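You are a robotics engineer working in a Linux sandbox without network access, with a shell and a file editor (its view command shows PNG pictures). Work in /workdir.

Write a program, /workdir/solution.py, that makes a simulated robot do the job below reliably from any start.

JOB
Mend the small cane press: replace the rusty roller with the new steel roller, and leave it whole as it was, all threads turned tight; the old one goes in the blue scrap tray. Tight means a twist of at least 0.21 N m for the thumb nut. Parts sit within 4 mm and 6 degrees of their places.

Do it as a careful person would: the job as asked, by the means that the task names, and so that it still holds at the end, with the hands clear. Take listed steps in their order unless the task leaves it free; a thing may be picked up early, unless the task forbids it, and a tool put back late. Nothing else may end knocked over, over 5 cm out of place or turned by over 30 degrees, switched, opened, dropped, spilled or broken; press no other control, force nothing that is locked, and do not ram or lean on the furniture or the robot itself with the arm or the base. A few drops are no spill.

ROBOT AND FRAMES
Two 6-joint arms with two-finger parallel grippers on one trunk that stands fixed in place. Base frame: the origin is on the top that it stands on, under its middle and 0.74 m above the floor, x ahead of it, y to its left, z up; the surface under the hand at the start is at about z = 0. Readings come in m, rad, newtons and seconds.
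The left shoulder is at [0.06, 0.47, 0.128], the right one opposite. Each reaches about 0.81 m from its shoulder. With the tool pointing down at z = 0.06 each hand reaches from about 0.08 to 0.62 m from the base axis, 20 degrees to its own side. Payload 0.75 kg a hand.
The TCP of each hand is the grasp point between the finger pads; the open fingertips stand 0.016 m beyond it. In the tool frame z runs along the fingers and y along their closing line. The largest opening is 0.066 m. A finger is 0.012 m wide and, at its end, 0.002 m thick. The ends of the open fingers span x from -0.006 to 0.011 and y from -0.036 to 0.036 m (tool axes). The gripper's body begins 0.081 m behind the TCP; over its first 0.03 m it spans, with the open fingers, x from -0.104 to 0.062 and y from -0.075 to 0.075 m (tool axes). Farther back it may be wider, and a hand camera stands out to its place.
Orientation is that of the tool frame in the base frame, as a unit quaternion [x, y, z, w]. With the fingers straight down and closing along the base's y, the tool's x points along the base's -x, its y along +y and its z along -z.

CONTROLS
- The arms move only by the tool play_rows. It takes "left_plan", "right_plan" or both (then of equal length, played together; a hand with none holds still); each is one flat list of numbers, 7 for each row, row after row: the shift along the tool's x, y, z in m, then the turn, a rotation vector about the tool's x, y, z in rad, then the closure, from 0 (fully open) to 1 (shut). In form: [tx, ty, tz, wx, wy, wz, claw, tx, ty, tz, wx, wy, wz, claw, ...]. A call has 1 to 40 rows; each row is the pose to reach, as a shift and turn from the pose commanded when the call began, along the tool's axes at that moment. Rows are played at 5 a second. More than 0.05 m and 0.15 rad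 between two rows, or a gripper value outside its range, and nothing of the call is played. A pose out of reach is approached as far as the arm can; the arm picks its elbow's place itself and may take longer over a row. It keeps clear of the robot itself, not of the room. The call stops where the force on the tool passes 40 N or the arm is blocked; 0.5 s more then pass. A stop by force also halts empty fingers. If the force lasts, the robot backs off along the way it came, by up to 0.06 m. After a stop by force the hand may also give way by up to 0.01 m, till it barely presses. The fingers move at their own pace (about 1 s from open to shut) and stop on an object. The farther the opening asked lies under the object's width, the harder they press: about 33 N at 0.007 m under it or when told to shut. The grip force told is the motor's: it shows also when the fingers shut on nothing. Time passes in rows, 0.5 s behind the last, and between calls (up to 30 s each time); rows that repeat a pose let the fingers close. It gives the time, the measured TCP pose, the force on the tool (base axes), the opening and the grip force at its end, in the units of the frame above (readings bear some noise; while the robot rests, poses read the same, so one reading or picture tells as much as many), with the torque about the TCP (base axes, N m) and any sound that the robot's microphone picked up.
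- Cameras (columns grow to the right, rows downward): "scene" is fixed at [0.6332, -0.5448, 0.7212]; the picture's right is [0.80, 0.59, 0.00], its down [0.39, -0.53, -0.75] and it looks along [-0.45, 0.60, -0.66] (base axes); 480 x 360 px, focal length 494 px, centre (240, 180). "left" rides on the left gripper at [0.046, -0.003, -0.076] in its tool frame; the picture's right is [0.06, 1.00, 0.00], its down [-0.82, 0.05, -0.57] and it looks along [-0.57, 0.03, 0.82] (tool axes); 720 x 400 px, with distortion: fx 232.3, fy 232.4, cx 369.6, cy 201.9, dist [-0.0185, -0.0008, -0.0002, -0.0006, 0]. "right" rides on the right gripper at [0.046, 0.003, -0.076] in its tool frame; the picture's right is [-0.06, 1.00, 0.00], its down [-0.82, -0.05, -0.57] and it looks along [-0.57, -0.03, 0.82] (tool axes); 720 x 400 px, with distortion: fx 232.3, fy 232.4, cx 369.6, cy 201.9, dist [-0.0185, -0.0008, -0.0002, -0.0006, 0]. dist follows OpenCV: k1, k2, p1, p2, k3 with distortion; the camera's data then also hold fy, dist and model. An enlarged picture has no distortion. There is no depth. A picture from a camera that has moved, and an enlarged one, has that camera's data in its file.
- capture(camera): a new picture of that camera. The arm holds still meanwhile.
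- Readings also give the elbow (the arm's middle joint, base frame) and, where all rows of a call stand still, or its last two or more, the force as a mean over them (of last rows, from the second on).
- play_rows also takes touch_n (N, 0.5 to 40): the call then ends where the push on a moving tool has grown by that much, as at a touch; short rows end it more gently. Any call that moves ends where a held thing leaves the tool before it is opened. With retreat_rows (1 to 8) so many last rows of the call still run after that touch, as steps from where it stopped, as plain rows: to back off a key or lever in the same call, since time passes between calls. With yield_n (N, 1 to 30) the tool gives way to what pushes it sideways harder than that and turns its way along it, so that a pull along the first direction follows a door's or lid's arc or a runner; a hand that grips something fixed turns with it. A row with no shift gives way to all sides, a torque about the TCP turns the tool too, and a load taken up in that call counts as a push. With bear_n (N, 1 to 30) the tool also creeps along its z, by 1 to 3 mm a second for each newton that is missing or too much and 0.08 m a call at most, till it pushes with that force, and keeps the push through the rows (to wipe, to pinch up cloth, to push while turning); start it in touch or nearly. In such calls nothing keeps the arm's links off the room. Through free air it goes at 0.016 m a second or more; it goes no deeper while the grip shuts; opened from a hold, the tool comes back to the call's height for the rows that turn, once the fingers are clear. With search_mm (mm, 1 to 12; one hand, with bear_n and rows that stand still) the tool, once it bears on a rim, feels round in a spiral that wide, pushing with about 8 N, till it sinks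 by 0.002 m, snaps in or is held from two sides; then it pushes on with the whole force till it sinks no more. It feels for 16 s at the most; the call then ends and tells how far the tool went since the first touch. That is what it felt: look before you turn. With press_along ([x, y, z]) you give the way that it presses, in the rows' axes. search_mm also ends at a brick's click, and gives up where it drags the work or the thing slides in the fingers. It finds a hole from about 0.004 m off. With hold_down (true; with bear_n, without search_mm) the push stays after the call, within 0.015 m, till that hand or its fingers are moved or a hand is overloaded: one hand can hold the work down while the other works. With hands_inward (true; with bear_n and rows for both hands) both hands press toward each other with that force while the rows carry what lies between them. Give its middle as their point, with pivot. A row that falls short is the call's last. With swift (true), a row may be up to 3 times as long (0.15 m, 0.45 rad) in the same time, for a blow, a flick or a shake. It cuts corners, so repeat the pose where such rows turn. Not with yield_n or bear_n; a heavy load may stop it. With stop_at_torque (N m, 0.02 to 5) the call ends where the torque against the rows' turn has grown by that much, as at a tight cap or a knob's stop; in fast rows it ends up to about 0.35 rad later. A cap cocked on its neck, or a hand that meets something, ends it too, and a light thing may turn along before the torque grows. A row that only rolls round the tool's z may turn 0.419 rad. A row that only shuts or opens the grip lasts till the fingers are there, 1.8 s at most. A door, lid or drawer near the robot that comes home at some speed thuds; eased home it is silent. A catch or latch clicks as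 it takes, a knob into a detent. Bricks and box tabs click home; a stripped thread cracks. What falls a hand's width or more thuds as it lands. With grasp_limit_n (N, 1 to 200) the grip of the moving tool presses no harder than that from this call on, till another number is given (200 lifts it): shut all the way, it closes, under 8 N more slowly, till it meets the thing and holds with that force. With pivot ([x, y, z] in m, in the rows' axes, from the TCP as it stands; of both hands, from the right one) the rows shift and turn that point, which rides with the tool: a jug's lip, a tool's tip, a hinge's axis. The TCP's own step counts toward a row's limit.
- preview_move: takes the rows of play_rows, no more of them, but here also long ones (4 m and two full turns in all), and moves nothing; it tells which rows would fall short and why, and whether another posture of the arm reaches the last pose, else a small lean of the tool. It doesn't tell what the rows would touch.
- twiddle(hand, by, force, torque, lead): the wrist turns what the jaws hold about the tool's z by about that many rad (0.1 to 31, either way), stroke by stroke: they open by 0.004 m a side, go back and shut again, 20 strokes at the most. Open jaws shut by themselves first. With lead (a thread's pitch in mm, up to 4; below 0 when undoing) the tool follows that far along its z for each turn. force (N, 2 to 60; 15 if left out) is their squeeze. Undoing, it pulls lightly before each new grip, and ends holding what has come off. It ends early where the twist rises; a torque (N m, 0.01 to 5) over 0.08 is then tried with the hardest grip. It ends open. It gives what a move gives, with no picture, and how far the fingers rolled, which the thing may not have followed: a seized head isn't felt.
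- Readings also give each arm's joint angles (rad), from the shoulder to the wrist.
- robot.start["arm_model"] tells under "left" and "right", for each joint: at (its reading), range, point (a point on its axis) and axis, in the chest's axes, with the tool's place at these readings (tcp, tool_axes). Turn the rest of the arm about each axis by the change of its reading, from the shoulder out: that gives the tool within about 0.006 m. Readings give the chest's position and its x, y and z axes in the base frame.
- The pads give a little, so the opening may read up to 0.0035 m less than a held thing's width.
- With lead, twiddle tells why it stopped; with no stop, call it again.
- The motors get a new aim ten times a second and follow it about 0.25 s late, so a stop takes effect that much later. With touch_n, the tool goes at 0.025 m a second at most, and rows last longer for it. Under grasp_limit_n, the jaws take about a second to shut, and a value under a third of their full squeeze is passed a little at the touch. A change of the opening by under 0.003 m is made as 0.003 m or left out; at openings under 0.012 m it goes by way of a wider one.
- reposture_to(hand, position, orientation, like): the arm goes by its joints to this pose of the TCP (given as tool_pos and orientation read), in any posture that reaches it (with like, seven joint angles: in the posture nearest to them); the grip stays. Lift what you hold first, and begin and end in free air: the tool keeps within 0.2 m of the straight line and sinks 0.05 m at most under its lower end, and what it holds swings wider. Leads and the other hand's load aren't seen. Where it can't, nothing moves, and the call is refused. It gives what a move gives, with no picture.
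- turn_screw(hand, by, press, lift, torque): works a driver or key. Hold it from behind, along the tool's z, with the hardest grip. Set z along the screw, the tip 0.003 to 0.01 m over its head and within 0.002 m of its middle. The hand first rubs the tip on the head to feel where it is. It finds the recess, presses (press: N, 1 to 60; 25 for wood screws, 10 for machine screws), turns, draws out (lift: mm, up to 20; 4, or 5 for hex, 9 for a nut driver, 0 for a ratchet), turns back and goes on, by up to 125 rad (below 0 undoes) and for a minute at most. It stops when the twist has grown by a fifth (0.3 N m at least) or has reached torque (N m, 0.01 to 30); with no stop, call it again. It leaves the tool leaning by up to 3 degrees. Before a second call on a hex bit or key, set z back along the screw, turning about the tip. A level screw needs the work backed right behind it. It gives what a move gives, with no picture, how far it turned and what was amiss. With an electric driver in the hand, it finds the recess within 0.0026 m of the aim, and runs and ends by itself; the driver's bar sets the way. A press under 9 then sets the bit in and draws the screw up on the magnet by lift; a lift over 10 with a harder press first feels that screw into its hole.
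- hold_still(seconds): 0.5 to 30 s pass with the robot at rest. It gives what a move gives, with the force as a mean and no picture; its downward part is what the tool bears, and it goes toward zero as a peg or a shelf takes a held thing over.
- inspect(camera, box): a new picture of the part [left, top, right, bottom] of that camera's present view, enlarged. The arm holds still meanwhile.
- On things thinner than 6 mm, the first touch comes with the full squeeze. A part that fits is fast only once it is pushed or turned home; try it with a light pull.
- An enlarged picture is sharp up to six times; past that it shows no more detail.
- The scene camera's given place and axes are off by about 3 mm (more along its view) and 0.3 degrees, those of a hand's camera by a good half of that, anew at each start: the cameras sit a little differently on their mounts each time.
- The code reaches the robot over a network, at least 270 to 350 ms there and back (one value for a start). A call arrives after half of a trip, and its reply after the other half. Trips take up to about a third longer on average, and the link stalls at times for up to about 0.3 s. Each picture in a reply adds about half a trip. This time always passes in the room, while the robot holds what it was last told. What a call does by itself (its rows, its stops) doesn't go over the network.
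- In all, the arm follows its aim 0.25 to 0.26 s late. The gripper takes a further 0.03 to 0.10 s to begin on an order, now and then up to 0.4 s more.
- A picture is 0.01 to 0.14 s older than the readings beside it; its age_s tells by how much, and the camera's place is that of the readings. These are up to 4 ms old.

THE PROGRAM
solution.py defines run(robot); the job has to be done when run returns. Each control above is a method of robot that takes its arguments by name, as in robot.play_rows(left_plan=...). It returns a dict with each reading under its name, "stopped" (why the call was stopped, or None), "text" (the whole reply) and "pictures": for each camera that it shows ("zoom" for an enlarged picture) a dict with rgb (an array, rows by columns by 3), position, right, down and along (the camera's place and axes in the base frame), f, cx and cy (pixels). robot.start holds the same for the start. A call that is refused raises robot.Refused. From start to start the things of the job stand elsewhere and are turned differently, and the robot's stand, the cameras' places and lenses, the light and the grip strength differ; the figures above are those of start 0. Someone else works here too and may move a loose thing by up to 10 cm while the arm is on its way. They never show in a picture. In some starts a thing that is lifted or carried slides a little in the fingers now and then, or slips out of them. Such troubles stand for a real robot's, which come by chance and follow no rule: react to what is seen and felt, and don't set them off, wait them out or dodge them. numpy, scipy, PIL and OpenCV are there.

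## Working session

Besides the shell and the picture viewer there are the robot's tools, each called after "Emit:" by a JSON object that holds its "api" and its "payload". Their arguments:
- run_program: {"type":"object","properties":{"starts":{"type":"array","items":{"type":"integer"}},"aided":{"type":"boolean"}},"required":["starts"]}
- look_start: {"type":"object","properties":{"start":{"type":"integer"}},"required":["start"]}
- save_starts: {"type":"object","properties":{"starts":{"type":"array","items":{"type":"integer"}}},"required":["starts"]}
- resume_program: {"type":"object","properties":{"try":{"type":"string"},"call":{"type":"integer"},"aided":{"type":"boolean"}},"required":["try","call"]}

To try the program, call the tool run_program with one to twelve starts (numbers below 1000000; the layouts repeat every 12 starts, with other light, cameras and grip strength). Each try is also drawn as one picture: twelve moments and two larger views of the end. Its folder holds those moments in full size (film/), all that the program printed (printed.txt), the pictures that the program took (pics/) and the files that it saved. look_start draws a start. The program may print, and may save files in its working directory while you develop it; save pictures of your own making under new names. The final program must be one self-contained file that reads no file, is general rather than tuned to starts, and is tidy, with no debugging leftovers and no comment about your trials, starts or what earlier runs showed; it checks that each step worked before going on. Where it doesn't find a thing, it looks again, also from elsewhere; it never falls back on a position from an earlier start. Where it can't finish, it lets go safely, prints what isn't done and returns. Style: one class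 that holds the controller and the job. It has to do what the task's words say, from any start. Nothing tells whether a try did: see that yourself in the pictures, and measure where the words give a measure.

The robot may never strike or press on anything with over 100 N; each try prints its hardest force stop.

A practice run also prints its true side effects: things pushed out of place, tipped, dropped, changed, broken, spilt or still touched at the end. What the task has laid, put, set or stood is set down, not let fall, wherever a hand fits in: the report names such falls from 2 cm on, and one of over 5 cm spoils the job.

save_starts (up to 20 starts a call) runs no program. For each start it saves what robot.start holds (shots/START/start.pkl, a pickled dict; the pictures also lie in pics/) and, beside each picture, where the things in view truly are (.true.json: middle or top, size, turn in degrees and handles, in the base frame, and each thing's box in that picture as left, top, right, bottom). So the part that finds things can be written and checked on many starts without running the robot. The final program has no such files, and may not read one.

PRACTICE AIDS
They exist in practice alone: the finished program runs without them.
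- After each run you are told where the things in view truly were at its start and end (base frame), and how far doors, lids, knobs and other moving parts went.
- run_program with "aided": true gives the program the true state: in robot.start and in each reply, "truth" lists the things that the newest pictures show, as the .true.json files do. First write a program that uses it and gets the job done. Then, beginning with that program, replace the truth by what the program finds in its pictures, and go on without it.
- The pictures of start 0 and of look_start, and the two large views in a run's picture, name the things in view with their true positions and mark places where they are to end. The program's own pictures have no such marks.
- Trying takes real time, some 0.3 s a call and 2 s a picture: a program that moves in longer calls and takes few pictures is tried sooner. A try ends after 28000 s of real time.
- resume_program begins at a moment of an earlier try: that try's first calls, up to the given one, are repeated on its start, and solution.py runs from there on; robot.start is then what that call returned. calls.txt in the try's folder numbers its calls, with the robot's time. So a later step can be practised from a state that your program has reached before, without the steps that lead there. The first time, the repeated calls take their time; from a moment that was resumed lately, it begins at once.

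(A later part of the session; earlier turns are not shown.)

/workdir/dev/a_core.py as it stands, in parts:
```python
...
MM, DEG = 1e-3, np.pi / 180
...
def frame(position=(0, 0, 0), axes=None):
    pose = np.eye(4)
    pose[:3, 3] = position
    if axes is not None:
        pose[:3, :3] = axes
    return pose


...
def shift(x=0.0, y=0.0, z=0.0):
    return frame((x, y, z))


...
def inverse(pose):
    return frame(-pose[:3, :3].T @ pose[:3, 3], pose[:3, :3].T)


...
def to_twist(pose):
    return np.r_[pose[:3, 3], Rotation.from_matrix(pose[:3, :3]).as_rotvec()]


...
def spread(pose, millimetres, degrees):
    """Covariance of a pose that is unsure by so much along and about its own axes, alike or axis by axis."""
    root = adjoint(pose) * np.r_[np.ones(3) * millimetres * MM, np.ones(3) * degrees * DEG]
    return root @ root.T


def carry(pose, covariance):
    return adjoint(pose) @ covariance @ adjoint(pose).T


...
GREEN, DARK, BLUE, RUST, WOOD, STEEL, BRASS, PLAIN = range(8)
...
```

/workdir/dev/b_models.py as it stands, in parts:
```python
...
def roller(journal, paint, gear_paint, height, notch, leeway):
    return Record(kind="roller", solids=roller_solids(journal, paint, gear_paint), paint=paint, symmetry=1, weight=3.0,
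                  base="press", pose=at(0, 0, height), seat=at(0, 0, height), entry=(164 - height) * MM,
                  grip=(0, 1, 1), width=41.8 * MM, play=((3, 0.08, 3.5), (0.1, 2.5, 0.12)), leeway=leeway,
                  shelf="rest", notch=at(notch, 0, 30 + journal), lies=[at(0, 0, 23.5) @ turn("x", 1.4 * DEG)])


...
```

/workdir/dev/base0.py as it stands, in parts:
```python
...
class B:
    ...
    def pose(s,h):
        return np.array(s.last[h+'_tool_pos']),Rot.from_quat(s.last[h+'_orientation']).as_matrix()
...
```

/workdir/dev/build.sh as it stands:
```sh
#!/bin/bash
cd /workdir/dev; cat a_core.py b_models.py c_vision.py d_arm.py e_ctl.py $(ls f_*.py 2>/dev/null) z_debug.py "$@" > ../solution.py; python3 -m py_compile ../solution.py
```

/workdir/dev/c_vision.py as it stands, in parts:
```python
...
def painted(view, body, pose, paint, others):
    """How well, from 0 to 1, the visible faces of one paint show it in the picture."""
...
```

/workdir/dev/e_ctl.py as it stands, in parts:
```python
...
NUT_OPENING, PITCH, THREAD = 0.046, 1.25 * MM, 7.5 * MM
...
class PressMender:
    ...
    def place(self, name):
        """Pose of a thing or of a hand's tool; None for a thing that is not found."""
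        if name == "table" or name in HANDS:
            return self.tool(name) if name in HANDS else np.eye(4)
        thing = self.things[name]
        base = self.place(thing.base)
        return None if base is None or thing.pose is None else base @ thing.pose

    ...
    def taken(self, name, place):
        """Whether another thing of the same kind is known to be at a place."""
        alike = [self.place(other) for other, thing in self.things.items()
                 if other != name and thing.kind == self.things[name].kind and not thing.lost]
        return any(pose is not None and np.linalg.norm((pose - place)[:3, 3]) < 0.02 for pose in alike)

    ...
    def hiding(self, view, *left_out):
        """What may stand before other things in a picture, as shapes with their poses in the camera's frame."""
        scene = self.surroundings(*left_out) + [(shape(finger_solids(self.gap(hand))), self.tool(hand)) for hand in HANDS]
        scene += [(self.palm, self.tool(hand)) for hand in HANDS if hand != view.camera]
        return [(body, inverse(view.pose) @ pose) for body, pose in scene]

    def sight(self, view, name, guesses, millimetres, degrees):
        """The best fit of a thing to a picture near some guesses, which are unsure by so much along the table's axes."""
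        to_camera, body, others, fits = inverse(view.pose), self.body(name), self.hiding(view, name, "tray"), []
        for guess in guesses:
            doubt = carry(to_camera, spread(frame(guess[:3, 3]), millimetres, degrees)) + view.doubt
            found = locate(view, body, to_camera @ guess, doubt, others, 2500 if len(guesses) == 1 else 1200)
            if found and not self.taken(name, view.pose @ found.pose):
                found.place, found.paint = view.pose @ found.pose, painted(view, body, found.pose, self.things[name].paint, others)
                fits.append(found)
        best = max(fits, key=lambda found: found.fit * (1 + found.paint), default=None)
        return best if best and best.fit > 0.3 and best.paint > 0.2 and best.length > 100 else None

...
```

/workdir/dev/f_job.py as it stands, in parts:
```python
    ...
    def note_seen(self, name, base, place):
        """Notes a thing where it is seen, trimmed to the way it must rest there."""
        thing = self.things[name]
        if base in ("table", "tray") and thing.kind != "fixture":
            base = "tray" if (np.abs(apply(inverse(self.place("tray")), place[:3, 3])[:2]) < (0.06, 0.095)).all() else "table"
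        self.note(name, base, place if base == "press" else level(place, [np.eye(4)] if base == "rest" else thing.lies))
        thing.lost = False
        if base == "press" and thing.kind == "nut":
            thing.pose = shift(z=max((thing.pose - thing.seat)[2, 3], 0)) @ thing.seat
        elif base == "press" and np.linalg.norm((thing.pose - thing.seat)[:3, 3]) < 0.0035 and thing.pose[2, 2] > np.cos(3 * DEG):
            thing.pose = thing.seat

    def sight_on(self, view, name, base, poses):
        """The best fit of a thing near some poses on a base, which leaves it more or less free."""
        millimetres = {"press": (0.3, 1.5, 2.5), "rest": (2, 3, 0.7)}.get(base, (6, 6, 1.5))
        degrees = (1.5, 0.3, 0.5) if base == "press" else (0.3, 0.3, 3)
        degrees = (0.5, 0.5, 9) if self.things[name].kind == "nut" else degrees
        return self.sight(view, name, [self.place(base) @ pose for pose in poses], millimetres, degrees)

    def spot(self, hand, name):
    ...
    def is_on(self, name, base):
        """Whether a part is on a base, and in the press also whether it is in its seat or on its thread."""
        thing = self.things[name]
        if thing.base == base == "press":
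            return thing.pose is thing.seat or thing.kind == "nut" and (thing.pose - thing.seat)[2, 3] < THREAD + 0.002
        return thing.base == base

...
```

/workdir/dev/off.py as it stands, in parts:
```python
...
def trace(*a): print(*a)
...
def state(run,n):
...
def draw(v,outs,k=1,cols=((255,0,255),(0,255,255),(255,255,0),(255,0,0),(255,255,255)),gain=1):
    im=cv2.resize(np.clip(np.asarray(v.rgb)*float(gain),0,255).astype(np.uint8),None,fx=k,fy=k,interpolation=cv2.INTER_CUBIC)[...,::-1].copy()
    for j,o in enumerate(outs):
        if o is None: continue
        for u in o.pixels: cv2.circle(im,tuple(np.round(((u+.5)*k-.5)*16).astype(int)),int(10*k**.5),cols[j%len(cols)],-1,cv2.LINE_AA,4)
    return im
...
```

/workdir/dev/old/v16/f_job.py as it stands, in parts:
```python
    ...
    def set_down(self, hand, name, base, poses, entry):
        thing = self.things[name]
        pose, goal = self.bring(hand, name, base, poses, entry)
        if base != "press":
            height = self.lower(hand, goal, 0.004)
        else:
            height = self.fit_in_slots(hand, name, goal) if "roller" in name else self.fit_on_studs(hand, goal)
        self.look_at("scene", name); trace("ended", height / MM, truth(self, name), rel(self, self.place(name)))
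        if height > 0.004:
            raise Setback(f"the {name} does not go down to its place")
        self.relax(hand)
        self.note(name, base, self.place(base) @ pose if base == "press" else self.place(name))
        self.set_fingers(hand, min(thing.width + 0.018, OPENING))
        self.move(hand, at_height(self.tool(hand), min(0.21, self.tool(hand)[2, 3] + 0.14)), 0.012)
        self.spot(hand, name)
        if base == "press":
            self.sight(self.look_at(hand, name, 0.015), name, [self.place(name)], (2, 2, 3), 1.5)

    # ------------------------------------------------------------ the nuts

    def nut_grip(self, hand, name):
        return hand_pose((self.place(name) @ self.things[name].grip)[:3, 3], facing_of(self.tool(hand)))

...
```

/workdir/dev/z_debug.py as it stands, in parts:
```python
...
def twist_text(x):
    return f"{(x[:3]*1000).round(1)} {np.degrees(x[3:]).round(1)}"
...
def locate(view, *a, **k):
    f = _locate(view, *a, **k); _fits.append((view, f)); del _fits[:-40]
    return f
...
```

```bash
cd /workdir/dev && cat z_debug.py off.py t26.py; ls ../runs | tail -30; ls
```

```text
import pickle, os, time, functools
np.set_printoptions(precision=2, suppress=True, linewidth=200)
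_n = [0, 0]
_log = open("trace.txt", "w")
_fits = []
TRUE = {"new roller": "new steel roller", "top roller": "dark top roller", "rusty roller": "rusty roller", "bridge": "press bridge", "front nut": "thumb nut",
        "back nut": "thumb nut", "rest": "roller rest", "tray": "blue scrap tray"}
def trace(*a):
    print(f"[{_n[1]}]", *a, file=_log, flush=True)
def twist_text(x):
    return f"{(x[:3]*1000).round(1)} {np.degrees(x[3:]).round(1)}"
def rel(m, pose):
    P = m.place("press")
    return ((pose[:3, 3] - (0 if P is None else P[:3, 3])) / MM).round(1)
def snap(name, view, f):
    im = np.asarray(view.rgb)[..., ::-1].copy()
    if f is not None:
        for u in f.edges.pixels: cv2.circle(im, tuple(np.round(u * 16).astype(int)), 12, (255, 0, 255), -1, cv2.LINE_AA, 4)
        name += "_%02d" % (f.fit * 100)
    _n[0] += 1
    cv2.imwrite(f"s{_n[1]:03d}_{_n[0]:03d}_{name.replace(' ', '')}.jpg", im)
_locate = locate
def locate(view, *a, **k):
    f = _locate(view, *a, **k); _fits.append((view, f)); del _fits[:-40]
    return f
def hook(name):
    def deco(fn):
        orig = getattr(PressMender, name)
        setattr(PressMender, name, lambda self, *a, **k: fn(self, functools.partial(orig, self, *a, **k), *a, **k))
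    return deco
@hook("call")
def _(m, go, control, **k):
    _n[1] += 1
    r = go()
    extra = [l for l in r["text"].split("\n") if not l.startswith(("left_", "right_", "chest", "time_s", "left joints allow", "right joints allow")) and "it has an f" not in l and l.strip()]
    if extra or r["stopped"]: trace("   *", control, "t=%.0f" % r["time_s"], extra)
    if control == "inspect" and os.path.exists("/workdir/dev/KEEP"): checkpoint(m, None)
    return r
@hook("play")
def _(m, go, hand, poses, **k):
    try: return go()
    finally: trace("play", hand, len(poses), "to", rel(m, poses[-1]), "miss", twist_text(to_twist(inverse(poses[-1]) @ m.tool(hand))), "F", m.reading[hand + "_wrist_force"], "gap %.1f" % (m.gap(hand) / MM),
                   "at", rel(m, m.tool(hand)))
@hook("roll_to")
def _(m, go, hand, *a, **k):
    start = m.wrist(hand); r = go()
    trace("roll", hand, "%.2f -> %.2f" % (start, m.wrist(hand)), "gap %.1f" % (m.gap(hand) / MM), "at", rel(m, m.tool(hand)), r[hand + "_wrist_force"], r[hand + "_wrist_torque"])
    return r
@hook("sight")
def _(m, go, view, name, guesses, *a):
    del _fits[:]; best = go()
    shown = best or max((f for _, f in _fits if f and hasattr(f, "paint")), key=lambda f: f.fit, default=None)
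    snap(name, view, shown)
    if shown is None: trace("sight", view.camera, name, "none", truth(m, name))
    else: trace("sight", view.camera, name, "" if best else "REJECTED", "fit %.2f paint %.2f len %d" % (shown.fit, shown.paint, shown.length), "at", rel(m, shown.place), "yaw %.1f" % (heading(shown.place) / DEG),
          "off " + twist_text(to_twist(inverse(guesses[0]) @ shown.place)) if len(guesses) == 1 else "", truth(m, name))
    return best
@hook("find_fingers")
def _(m, go, hand):
    before = m.arms[hand].to_tool
    try: go()
    finally: snap("fingers", *_fits[-1]); trace("fingers", hand, twist_text(to_twist(inverse(before) @ m.arms[hand].to_tool)), _fits[-1][1] and _fits[-1][1].fit)
@hook("check_press")
def _(m, go, hand):
    before = m.tool(hand); ok = go(); f = _fits[-1][1]; snap("press", *_fits[-1])
    trace("press", hand, "ok" if ok else "NOT FOUND", f and "fit %.2f len %d" % (f.fit, f.length), "change", twist_text(to_twist(inverse(before) @ m.tool(hand))))
    return ok
@hook("check_hold")
def _(m, go, hand, name):
    t = m.things[name]; before = t.pose; del _fits[:]
    try: go()
    finally:
        f = _fits[-1][1]; snap("held " + name, *_fits[-1])
        trace("held", name, f and "fit %.2f n %d" % (f.fit, len(_fits)), "change", twist_text(to_twist(t.pose @ inverse(before))), "now", (apply(t.pose, np.multiply(t.grip, MM)) / MM).round(1), "tilt %.1f" % (m.tilt(name) / DEG),
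              "at", rel(m, m.place(name)), truth(m, name))
@hook("let_down")
def _(m, go, hand, name, place, *a):
    try: go()
    finally:
        if "truth" in m.start: m.look_at("scene", name)
        trace("ended", name, "%.1f" % ((m.place(name) - place)[2, 3] / MM), rel(m, m.place(name)), truth(m, name))
@hook("tighten")
def _(m, go, hand, name):
    n = _n[1]; r = go(); trace("tightened", name, "%.2f" % r, "calls", _n[1] - n)
    return r
@hook("advance")
def _(m, go, hand, name, base):
    try: done = go()
    except Setback as e:
        trace("SETBACK", e, truth(m, name)); checkpoint(m, "setback"); raise
    if not done: checkpoint(m, f"{name} on {m.things[name].base}")
    return done
@hook("recover")
def _(m, go, name):
    try: go()
    except Setback as e:
        trace("SETBACK in recover", e); raise
@hook("survey")
def _(m, go):
    go(); trace("parking", {k: rel(m, v) for k, v in m.parking.items()}); checkpoint(m, "survey")
def truth(self, name):
    out = [t for t in self.reading.get("truth", []) if t["name"] == TRUE.get(name, name)]
    press = [t["centre"] for t in self.start.get("truth", []) if t["name"] == "press bridge"]
    zero = np.array(press[0]) * (1, 1, 0) if press else 0
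    return " ".join(f"T{((t['centre'] - zero) * 1000).round().astype(int)}/{t['yaw']:.0f}/{t['tilt']}" for t in out)
def checkpoint(m, name=""):
    d = {k: v for k, v in m.__dict__.items() if k not in ("robot", "start", "palm")}
    d["reading"] = {k: v for k, v in d["reading"].items() if k != "pictures"}
    d["things"] = {n: {k: getattr(t, k) for k in ("base", "pose", "lost", "tight") if hasattr(t, k)} for n, t in m.things.items()}
    d["start"] = {k: v for k, v in m.start.items() if k != "pictures"}
    d["start"]["pictures"] = {c: {k: (v.shape if k == "rgb" else v) for k, v in p.items()} for c, p in m.start["pictures"].items()}
    pickle.dump((d, _n[1]), open(f"{'st' if name is None else 'ck'}{_n[1]:03d}.pkl", "wb"))
    if name is not None: trace("checkpoint", name, "t=%.0f" % m.reading["time_s"], "cpu %.0f" % time.process_time())
def restore(robot, run, n, kind="ck"):
    m = PressMender.__new__(PressMender)
    d, _n[1] = pickle.load(open(f"/workdir/runs/{run}/{kind}{n:03d}.pkl", "rb"))
    things = catalogue()
    for name, v in d["things"].items():
        things[name].__dict__.update(v if isinstance(v, dict) else dict(base=v[0], pose=v[1]))
        t = things[name]
        if t.base == "press" and t.kind != "nut" and np.allclose(t.pose, t.seat): t.pose = t.seat
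    for p in d["start"]["pictures"].values(): p["rgb"] = np.zeros(p["rgb"], np.uint8)
    for arm in d["arms"].values(): arm.__dict__.setdefault("calibrated", True)
    m.working, m.steps = "right", list(STEPS)
    m.__dict__.update(d); m.robot, m.things, m.palm = robot, things, shape(palm_solids())
    return m
"""offline: state + picture of call n of a run"""
import sys, os, json, glob
sys.path.insert(0,'/workdir/dev')
from mont import mont
os.makedirs('/tmp/off',exist_ok=True); os.chdir('/tmp/off')
src=''.join(open('/workdir/dev/'+f).read() for f in ['a_core.py','b_models.py','c_vision.py','d_arm.py','e_ctl.py']+sorted(os.path.basename(p) for p in glob.glob('/workdir/dev/f_*.py'))+['z_debug.py'])
exec(compile(src,'sol','exec'))
def trace(*a): print(*a)
def calls(run): return sorted(int(os.path.basename(p)[2:-4]) for p in glob.glob(f'/workdir/runs/{run}/st*.pkl'))
def state(run,n):
    m=restore(None,run,n,'st'); k=calls(run).index(n)
    p=sorted(glob.glob(f'/workdir/runs/{run}/pics/*_zoom.png'),key=lambda s:int(os.path.basename(s).split('_')[0]))[k]
    c=json.load(open(p.replace('.png','.json'))); c['rgb']=cv2.imread(p)[...,::-1].copy()
    pos=np.array(c['position']); cams={h:m.read_tool(h)[:3,3] for h in HANDS}; cams['scene']=np.array(m.start['pictures']['scene']['position'])
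    camera=min(cams,key=lambda h:np.linalg.norm(cams[h]-pos))
    v=make_view(c,m.tints[camera]); v.camera=camera
    if camera in HANDS:
        m.arms[camera].seen=v.pose; v.pose,v.doubt=m.camera(camera),m.camera_doubt(camera)
    else: v.pose,v.doubt=m.scene_camera@inverse(camera_pose(m.start['pictures']['scene']))@v.pose,spread(np.eye(4),2.5,.2)
    return m,v
def draw(v,outs,k=1,cols=((255,0,255),(0,255,255),(255,255,0),(255,0,0),(255,255,255)),gain=1):
    im=cv2.resize(np.clip(np.asarray(v.rgb)*float(gain),0,255).astype(np.uint8),None,fx=k,fy=k,interpolation=cv2.INTER_CUBIC)[...,::-1].copy()
    for j,o in enumerate(outs):
        if o is None: continue
        for u in o.pixels: cv2.circle(im,tuple(np.round(((u+.5)*k-.5)*16).astype(int)),int(10*k**.5),cols[j%len(cols)],-1,cv2.LINE_AA,4)
    return im
def ortho(v,pose,size,scale,gain=1):
    g=np.dstack(np.meshgrid(np.arange(-size,size,1/scale),np.arange(-size,size,1/scale),0.))*MM
    im,_=on_table(v,np.asarray(v.rgb),apply(pose,g)); return np.clip(im*float(gain),0,255).astype(np.uint8)[...,::-1].copy()
from off import *
import re
for i in (0,3,7,9,10):
    run=f'016_start{i}'; txt=open(f'/workdir/runs/{run}/trace.txt').read()
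    ns=[int(n) for n in re.findall(r"\[(\d+)\] press \w+ fit",txt)]
    new=[int(n) for n in re.findall(r"\[(\d+)\] sight right new roller.*at \[ *[\d.]+ +-?[\d.]+ +[56]\d\.",txt)]
    todo=[(ns[4],'back nut'),(ns[10],'front nut'),(ns[12],'bridge'),(ns[13],'bridge'),(ns[14],'top roller'),(ns[15],'top roller'),(ns[16],'rusty roller'),(ns[17],'rusty roller')]+[(n,'new roller') for n in new]
    for n,name in todo:
        m,v=state(run,n); t=m.things[name]
        if t.base!='press': print('skip',n,name); continue
        _log=sys.stdout
        m.sight_on(v,name,'press',[t.pose])
010_start9
011_start0
011_start1
011_start6
012_start0
012_start1
012_start3
012_start6
013_start1
014_start0
014_start1
014_start10
014_start11
014_start2
014_start3
014_start4
014_start5
014_start6
014_start7
014_start8
014_start9
015_start8
016_start0
016_start10
016_start11
016_start2
016_start3
016_start6
016_start7
016_start9
KEEP
P_press.pkl
a_core.py
b_models.py
ba0.py
base0.py
build.sh
c_vision.py
d_arm.py
e_ctl.py
f_job.py
fitgeo.py
fitrest.py
geo0.py
geo1.py
geo2.py
groups.pkl
kin.py
mont.py
off.py
old
t1.py
t10.py
t11.py
t12.py
t13.py
t14.py
t15.py
t16.py
t17.py
t18.py
t19.py
t2.py
t20.py
t21.py
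t22.py
t23.py
t24.py
t25.py
t26.py
t3.py
t4.py
t5.py
t6.py
t7.py
t8.py
t9.py
util.py
vis0.py
x_depth.py
x_exp.py
x_none.py
x_nut.py
z_debug.py
```

```bash
cd /workdir/dev && cat > t27.py <<'E'
from off import *
import re
ims=[]
for i in (0,2,3,6,7,9,10,11):
    run=f'016_start{i}'; txt=open(f'/workdir/runs/{run}/trace.txt').read()
    new=[int(n) for n in re.findall(r"\[(\d+)\] sight right new roller.*at \[ *[\d.]+ +-?[\d.]+ +[56]\d\.",txt)]
    for n in new:
        m,v=state(run,n); t=m.things['new roller']
        if t.base!='press': print('skip',n); continue
        to_camera=inverse(v.pose); others=m.hiding(v,'new roller','tray'); g=m.place('press')@t.seat
        outs=[]
        for body in (t.shape,t.unpainted):
          for mm in ((0.3,1.5,2.5),(0.3,1.5,0.5)):
            doubt=carry(to_camera,spread(frame(g[:3,3]),mm,(1.5,.3,.5) if mm[2]>1 else (.3,.3,.3)))+v.doubt
            f=locate(v,body,to_camera@g,doubt,others)
            print(i,n,body is t.shape,mm,'%.2f'%f.fit,int(f.length),twist_text(to_twist(inverse(g)@v.pose@f.pose)), 'paint %.2f'%painted(v,t.shape,f.pose,STEEL,others))
            outs.append(f.edges)
        cv2.imwrite(f'/tmp/off/n{i}_{n}.png',draw(v,outs[:2]))
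E
python3 t27.py; ls /tmp/off/n*_*.png
```

```text
0 314 True (0.3, 1.5, 2.5) 0.57 646 [-1.8  1.   0.9] [ 0.2  0.2 -0.1] paint 0.54
0 314 True (0.3, 1.5, 0.5) 0.53 646 [-1.7  0.9  0.1] [ 0.   0.2 -0.1] paint 0.54
0 314 False (0.3, 1.5, 2.5) 0.75 427 [ 0.4  1.  -0. ] [ 0.2 -0.  -0. ] paint 0.55
0 314 False (0.3, 1.5, 0.5) 0.75 426 [ 0.4  1.  -0. ] [ 0. -0. -0.] paint 0.55
2 416 True (0.3, 1.5, 2.5) 0.78 685 [0.4 0.4 0.5] [ 0.1 -0.  -0.1] paint 0.62
2 416 True (0.3, 1.5, 0.5) 0.79 684 [0.4 0.4 0.3] [ 0. -0. -0.] paint 0.62
2 416 False (0.3, 1.5, 2.5) 0.77 443 [ 0.4 -0.5  1.3] [ 0.4 -0.  -0.1] paint 0.61
2 416 False (0.3, 1.5, 0.5) 0.76 398 [0.4 0.4 0.3] [ 0.  -0.  -0.1] paint 0.62
3 296 True (0.3, 1.5, 2.5) 0.82 662 [ 0.2 -0.   0.3] [ 0.1 -0.  -0. ] paint 0.59
3 296 True (0.3, 1.5, 0.5) 0.82 662 [0.2 0.  0.2] [ 0. -0. -0.] paint 0.59
3 296 False (0.3, 1.5, 2.5) 0.78 418 [ 0.2 -0.   0.3] [-0. -0. -0.] paint 0.59
3 296 False (0.3, 1.5, 0.5) 0.76 431 [0.2 0.  0.1] [ 0. -0. -0.] paint 0.59
6 286 True (0.3, 1.5, 2.5) 0.85 639 [ 0.2 -0.4  0.5] [ 1.2 -0.   0.2] paint 0.54
6 286 True (0.3, 1.5, 0.5) 0.52 647 [-1.9 -0.8  0.1] [0.  0.2 0.1] paint 0.53
6 286 False (0.3, 1.5, 2.5) 0.84 419 [ 0.2 -0.4  0.5] [ 1.2 -0.   0.2] paint 0.53
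6 286 False (0.3, 1.5, 0.5) 0.72 408 [ 0.2 -0.1  0.2] [-0.  -0.   0.2] paint 0.53
7 446 True (0.3, 1.5, 2.5) 0.70 536 [-0.6 -0.9 -9.4] [-0.2  0.1  0.1] paint 0.50
7 446 True (0.3, 1.5, 0.5) 0.54 612 [-1.7  1.2  0.1] [0.  0.2 0. ] paint 0.48
7 446 False (0.3, 1.5, 2.5) 0.74 356 [0.4 0.4 0.7] [ 0.3 -0.  -0. ] paint 0.48
7 446 False (0.3, 1.5, 0.5) 0.73 354 [0.4 0.6 0.2] [ 0. -0. -0.] paint 0.48
9 309 True (0.3, 1.5, 2.5) 0.74 610 [-0.8  0.3 -9.8] [0.2 0.1 0.1] paint 0.50
9 309 True (0.3, 1.5, 0.5) 0.56 594 [-2.   1.   0.2] [0.  0.2 0. ] paint 0.46
9 309 False (0.3, 1.5, 2.5) 0.76 365 [ 0.3  1.  -0. ] [ 0.1 -0.  -0. ] paint 0.46
9 309 False (0.3, 1.5, 0.5) 0.76 365 [0.3 1.  0. ] [ 0. -0. -0.] paint 0.46
10 346 True (0.3, 1.5, 2.5) 0.51 652 [-2.1 -0.9 -1.3] [-0.1  0.2  0.1] paint 0.50
10 346 True (0.3, 1.5, 0.5) 0.56 654 [-2.2 -0.7 -0.3] [-0.   0.2  0.1] paint 0.49
10 346 False (0.3, 1.5, 2.5) 0.86 434 [ 0.4 -0.8  0.7] [-0.2 -0.  -0.1] paint 0.50
10 346 False (0.3, 1.5, 0.5) 0.78 433 [ 0.4 -0.6  0.2] [-0.  -0.  -0.1] paint 0.50
/tmp/off/n0_314.png
/tmp/off/n10_346.png
/tmp/off/n2_416.png
/tmp/off/n3_296.png
/tmp/off/n6_286.png
/tmp/off/n7_446.png
/tmp/off/n9_309.png
```

```bash
cd /workdir/dev && python3 - <<'E'
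import re
def sub(f,a,b):
    s=open(f).read(); assert s.count(a)==1,(f,a,s.count(a)); open(f,'w').write(s.replace(a,b))
sub('e_ctl.py','''    def sight(self, view, name, guesses, millimetres, degrees):
        """The best fit of a thing to a picture near some guesses, which are unsure by so much along the table's axes."""
        to_camera, body, others, fits = inverse(view.pose), self.body(name), self.hiding(view, name, "tray"), []
        for guess in guesses:
            doubt = carry(to_camera, spread(frame(guess[:3, 3]), millimetres, degrees)) + view.doubt
            found = locate(view, body, to_camera @ guess, doubt, others, 2500 if len(guesses) == 1 else 1200)
            if found and not self.taken(name, view.pose @ found.pose):
                found.place, found.paint = view.pose @ found.pose, painted(view, body, found.pose, self.things[name].paint, others)
''','''    def sight(self, view, name, guesses, millimetres, degrees, mirroring=False):
        """The best fit of a thing to a picture near some guesses, which are unsure by so much along the table's axes.

        A thing that mirrors what is around it is fitted by its edges alone."""
        thing, to_camera, body, others, fits = self.things[name], inverse(view.pose), self.body(name), self.hiding(view, name, "tray"), []
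        for guess in guesses:
            doubt = carry(to_camera, spread(frame(guess[:3, 3]), millimetres, degrees)) + view.doubt
            found = locate(view, thing.unpainted if mirroring else body, to_camera @ guess, doubt, others, 2500 if len(guesses) == 1 else 1200)
            if found and not self.taken(name, view.pose @ found.pose):
                found.place, found.paint = view.pose @ found.pose, painted(view, body, found.pose, thing.paint, others)
''')
sub('f_job.py','''        return self.sight(view, name, [self.place(base) @ pose for pose in poses], millimetres, degrees)
''','''        mirroring = base == "press" and self.things[name].paint == STEEL
        return self.sight(view, name, [self.place(base) @ pose for pose in poses], millimetres, degrees, mirroring)
''')
sub('f_job.py','''        if base == "press" and thing.kind == "nut":
            thing.pose = shift(z=max((thing.pose - thing.seat)[2, 3], 0)) @ thing.seat
        elif base == "press" and np.linalg.norm((thing.pose - thing.seat)[:3, 3]) < 0.0035 and thing.pose[2, 2] > np.cos(3 * DEG):
            thing.pose = thing.seat
''','''        if base == "press":
            x, y, height = np.maximum((thing.pose - thing.seat)[:3, 3], (-1, -1, 0))
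            if thing.kind == "nut":
                thing.pose = shift(z=height) @ thing.seat
            elif np.linalg.norm((x, y, height)) < 0.0035 and thing.pose[2, 2] > np.cos(3 * DEG):
                thing.pose = thing.seat
''')
sub('f_job.py','''            return thing.pose is thing.seat or thing.kind == "nut" and (thing.pose - thing.seat)[2, 3] < THREAD + 0.002
''','''            return (thing.pose - thing.seat)[2, 3] < THREAD + 0.002 if thing.kind == "nut" else np.allclose(thing.pose, thing.seat)
''')
E
./build.sh x_none.py && echo ok; df -h /workdir | tail -1; du -sh ../runs
```

```text
ok
/dev/vda        252G  3.1G   79G   4% /
1.7G	../runs
```

Emit:
{"api": "run_program", "payload": {"starts": [12,15,18,19], "aided": true}}

```text
start 12: the program ran to its end; ended at 1179 s after 501 calls; force stops 0; side effects: none; picture: runs/017_start12/film.png
truly, at the start (base frame, m): new steel roller middle [0.174, -0.241, 0.036], turned 66.0 degrees; dark top roller middle [0.22, 0.003, 0.116], turned 90.0 degrees; press bridge middle [0.22, 0.0, 0.15], turned 90.0 degrees; thumb nut middle [0.244, -0.058, 0.162], turned 90.0 degrees; thumb nut middle [0.196, 0.058, 0.162], turned 90.0 degrees; rusty roller middle [0.22, 0.003, 0.066], turned 90.0 degrees; blue scrap tray inside top [0.196, 0.25, 0.004], turned 90.0 degrees; blue scrap tray middle [0.196, 0.25, 0.018], turned 90.0 degrees; roller rest middle [0.1, -0.215, 0.021], turned 66.0 degrees
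truly, at the end (base frame, m): new steel roller middle [0.22, 0.005, 0.066], turned 90.0 degrees; dark top roller middle [0.22, 0.003, 0.116], turned 90.0 degrees; press bridge middle [0.221, 0.0, 0.15], turned 90.0 degrees; thumb nut middle [0.244, -0.058, 0.162], turned 26.0 degrees; thumb nut middle [0.196, 0.058, 0.162], turned 79.0 degrees; rusty roller middle [0.198, 0.252, 0.027], turned 89.0 degrees; blue scrap tray inside top [0.196, 0.25, 0.004], turned 90.0 degrees; blue scrap tray middle [0.196, 0.25, 0.018], turned 90.0 degrees
The press is mended and the rusty roller lies in the scrap tray.

start 15: the program ran to its end; ended at 1308 s after 607 calls; force stops 0; side effects: none; picture: runs/017_start15/film.png
truly, at the start (base frame, m): new steel roller middle [0.206, -0.275, 0.036], turned 87.0 degrees; dark top roller middle [0.17, -0.047, 0.116], turned 90.0 degrees; press bridge middle [0.17, -0.05, 0.15], turned 90.0 degrees; thumb nut middle [0.194, -0.108, 0.162], turned 90.0 degrees; thumb nut middle [0.146, 0.008, 0.162], turned 90.0 degrees; rusty roller middle [0.17, -0.047, 0.066], turned 90.0 degrees; blue scrap tray inside top [0.156, 0.195, 0.004], turned 88.0 degrees; roller rest middle [0.127, -0.276, 0.021], turned 87.0 degrees; blue scrap tray middle [0.156, 0.195, 0.018], turned 88.0 degrees
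truly, at the end (base frame, m): new steel roller middle [0.17, -0.045, 0.066], turned 90.0 degrees; dark top roller middle [0.17, -0.046, 0.116], turned 90.0 degrees; press bridge middle [0.17, -0.049, 0.15], turned 90.0 degrees; thumb nut middle [0.194, -0.108, 0.162], turned 25.0 degrees; thumb nut middle [0.146, 0.008, 0.162], turned 16.0 degrees; rusty roller middle [0.157, 0.195, 0.027], turned 88.0 degrees; blue scrap tray inside top [0.156, 0.195, 0.004], turned 88.0 degrees; roller rest middle [0.127, -0.275, 0.021], turned 87.0 degrees; blue scrap tray middle [0.156, 0.195, 0.018], turned 88.0 degrees
The press is mended and the rusty roller lies in the scrap tray.

start 18: the program ran to its end; ended at 1235 s after 534 calls; force stops 0; side effects: none; picture: runs/017_start18/film.png
truly, at the start (base frame, m): new steel roller middle [0.319, -0.171, 0.036], turned 101.0 degrees; dark top roller middle [0.22, 0.003, 0.116], turned 90.0 degrees; press bridge middle [0.22, 0.0, 0.15], turned 90.0 degrees; thumb nut middle [0.244, -0.058, 0.162], turned 90.0 degrees; thumb nut middle [0.196, 0.058, 0.162], turned 90.0 degrees; rusty roller middle [0.22, 0.003, 0.066], turned 90.0 degrees; blue scrap tray inside top [0.159, 0.259, 0.004], turned 107.0 degrees; roller rest middle [0.244, -0.191, 0.021], turned 101.0 degrees; blue scrap tray middle [0.159, 0.259, 0.018], turned 107.0 degrees
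truly, at the end (base frame, m): new steel roller middle [0.22, 0.005, 0.066], turned 90.0 degrees; dark top roller middle [0.22, 0.005, 0.116], turned 90.0 degrees; press bridge middle [0.22, 0.0, 0.15], turned 90.0 degrees; thumb nut middle [0.244, -0.058, 0.162], turned -4.0 degrees; thumb nut middle [0.196, 0.058, 0.162], turned 46.0 degrees; rusty roller middle [0.16, 0.259, 0.027], turned 107.0 degrees; blue scrap tray middle [0.159, 0.258, 0.018], turned 107.0 degrees; roller rest middle [0.243, -0.191, 0.021], turned 100.0 degrees
The press is mended and the rusty roller lies in the scrap tray.

start 19: the program ran to its end; ended at 1196 s after 537 calls; force stops 0; side effects: none; picture: runs/017_start19/film.png
truly, at the start (base frame, m): new steel roller middle [0.25, -0.265, 0.036], turned 74.0 degrees; dark top roller middle [0.17, 0.003, 0.116], turned 90.0 degrees; press bridge middle [0.17, 0.0, 0.15], turned 90.0 degrees; thumb nut middle [0.194, -0.058, 0.162], turned 90.0 degrees; thumb nut middle [0.146, 0.058, 0.162], turned 90.0 degrees; rusty roller middle [0.17, 0.003, 0.066], turned 90.0 degrees; blue scrap tray inside top [0.209, 0.265, 0.004], turned 85.0 degrees; roller rest middle [0.174, -0.248, 0.021], turned 74.0 degrees; blue scrap tray middle [0.209, 0.265, 0.018], turned 85.0 degrees
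truly, at the end (base frame, m): new steel roller middle [0.17, 0.004, 0.066], turned 90.0 degrees; dark top roller middle [0.17, 0.005, 0.116], turned 90.0 degrees; press bridge middle [0.17, -0.001, 0.15], turned 90.0 degrees; thumb nut middle [0.194, -0.058, 0.162], turned 25.0 degrees; thumb nut middle [0.146, 0.058, 0.162], turned -13.0 degrees; rusty roller middle [0.21, 0.266, 0.027], turned 85.0 degrees; blue scrap tray inside top [0.209, 0.265, 0.004], turned 85.0 degrees; blue scrap tray middle [0.209, 0.265, 0.018], turned 85.0 degrees; roller rest middle [0.173, -0.248, 0.021], turned 74.0 degrees
The press is mended and the rusty roller lies in the scrap tray.
```

```bash
cd /workdir/runs; for i in 12 15 18 19; do echo "== $i"; grep -E "SETBACK|tightened|REJECTED|NOT FOUND|ended " 017_start$i/trace.txt | cut -c1-170; done
```

```text
== 12
[71] ended back nut 0.1 [110.3 126.4   0.1] T[ 24 -58 162]/90/0 T[108 127  12]/90/0
[138] ended front nut 0.7 [  99.5 -130.7    0.7] T[ 100 -129   12]/30/0 T[108 126  12]/90/0
[167] ended bridge 1.0 [119.6  -1.2  26.3] T[120   0  26]/90/0
[200] ended top roller -0.1 [-120.2 -211.6   39.4] T[-118 -208   38]/66/0
[241] ended rusty roller 1.2 [-20.5 248.8  27.5] T[-23 252  27]/90/1
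[297] ended new roller 1.0 [ 0.1  0.7 67. ] T[ 0  5 66]/90/1
[339] ended top roller -0.2 [  0.    0.7 115.8] T[  0   4 116]/90/0
[372] ended bridge 0.2 [  0.8   0.1 150.2] T[  1   0 150]/90/0
[402] ended front nut -0.1 [ 23.4 -58.3 157.4] T[ 24 -58 170]/30/0 T[108 126  12]/90/0
[429] tightened front nut 0.38 calls 10
[464] ended back nut 0.0 [-23.7  57.7 157.5] T[ 24 -58 162]/26/0 T[-24  58 169]/90/0
[495] tightened back nut 0.38 calls 14
== 15
[68] ended back nut 0.2 [107.4 126.5   0.2] T[ 24 -58 162]/90/0 T[108 124  12]/60/1
[136] ended front nut -0.1 [ 108.2 -130.9   -0.1] T[ 108 -131   12]/30/0 T[108 124  12]/61/0
[165] ended bridge 0.8 [117.   -1.3  26.1] T[117  -1  26]/90/0
[201] ended top roller -2.6 [ -40.3 -222.1   36.3] T[ -41 -219   41]/86/9
[242] ended rusty roller -0.2 [-15.6 242.5  27.1] T[-14 245  27]/88/2
[301] ended new roller 8.9 [ 0.4 -0.  74.9] T[ 0  3 74]/90/6
[301] SETBACK the new roller does not go down to its place T[ 0  3 74]/90/6
[317] ended new roller 0.6 [  37.7 -227.7   36.9] T[  37 -224   36]/87/0
[370] ended new roller 1.3 [ 0.6  1.4 67.3] T[ 0  5 66]/90/1
[415] ended top roller 0.7 [ -0.    0.8 116.7] T[  0   4 116]/90/57
[448] ended bridge 0.1 [ -0.2   1.2 150.1] T[ -1   1 150]/90/0
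[481] ended front nut -0.1 [ 24.5 -57.9 157.4] T[ 24 -58 169]/30/0 T[108 124  12]/61/0
[513] tightened front nut 0.39 calls 11
[564] ended back nut 0.1 [-24.3  57.5 157.6] T[ 24 -58 162]/25/0 T[-24  58 169]/29/0
[601] tightened back nut 0.39 calls 17
== 18
[81] ended back nut 0.9 [106.7 123.9   0.9] T[ 24 -58 162]/90/0 T[105 123  12]/60/0
[144] ended front nut 1.3 [ -23.4 -311.4    1.3] T[ -24 -309   12]/30/0 T[105 124  12]/60/0
[173] ended bridge 1.2 [126.4  -3.8  26.5] T[125  -2  26]/90/0
[211] ended top roller 0.6 [  22.6 -189.    41.9] T[  22 -184   41]/101/3
[253] ended rusty roller -1.4 [-60.2 255.1  26.8] T[-62 259  27]/107/1
[306] ended new roller 1.2 [ 0.3  0.5 67.2] T[ 0  5 66]/90/1
[353] ended top roller -0.0 [  0.5   0.8 116. ] T[  0   5 116]/90/60
[385] ended bridge 0.2 [  0.6  -0.1 150.2] T[  0   0 150]/90/0
[420] ended front nut 0.2 [ 24.2 -58.2 157.7] T[ 24 -58 170]/0/0 T[105 124  12]/60/0
[452] tightened front nut 0.38 calls 15
[488] ended back nut 0.2 [-23.8  58.1 157.7] T[ 24 -58 162]/-4/0 T[-24  58 169]/60/0
[528] tightened back nut 0.40 calls 19
== 19
[78] ended back nut 0.2 [122.9 107.4   0.2] T[ 24 -58 162]/90/0 T[122 105  12]/30/1
[147] ended front nut 0.8 [ 102.8 -131.9    0.8] T[ 102 -130   12]/30/0 T[121 105  12]/30/0
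[174] ended bridge 1.2 [121.8  -2.   26.5] T[121   0  26]/90/0
[207] ended top roller -1.9 [   4.7 -244.9   37.9] T[   6 -240   38]/73/0
[248] ended rusty roller 0.6 [ 39.4 263.2  27.5] T[ 39 266  27]/85/1
[303] ended new roller 3.0 [-0.2 -0.2 69. ] T[ 0  4 68]/90/1
[344] ended top roller 0.1 [  0.3   0.6 116.1] T[  0   5 116]/90/1
[382] ended bridge 0.0 [  0.7   0.2 150. ] T[  0   0 150]/90/0
[412] ended front nut -0.0 [ 24.1 -58.1 157.5] T[ 24 -58 169]/30/0 T[121 105  12]/30/0
[446] tightened front nut 0.38 calls 14
[485] ended back nut -0.2 [-23.9  58.4 157.3] T[ 24 -58 162]/25/0 T[-24  58 169]/0/0
[531] tightened back nut 0.39 calls 16
```

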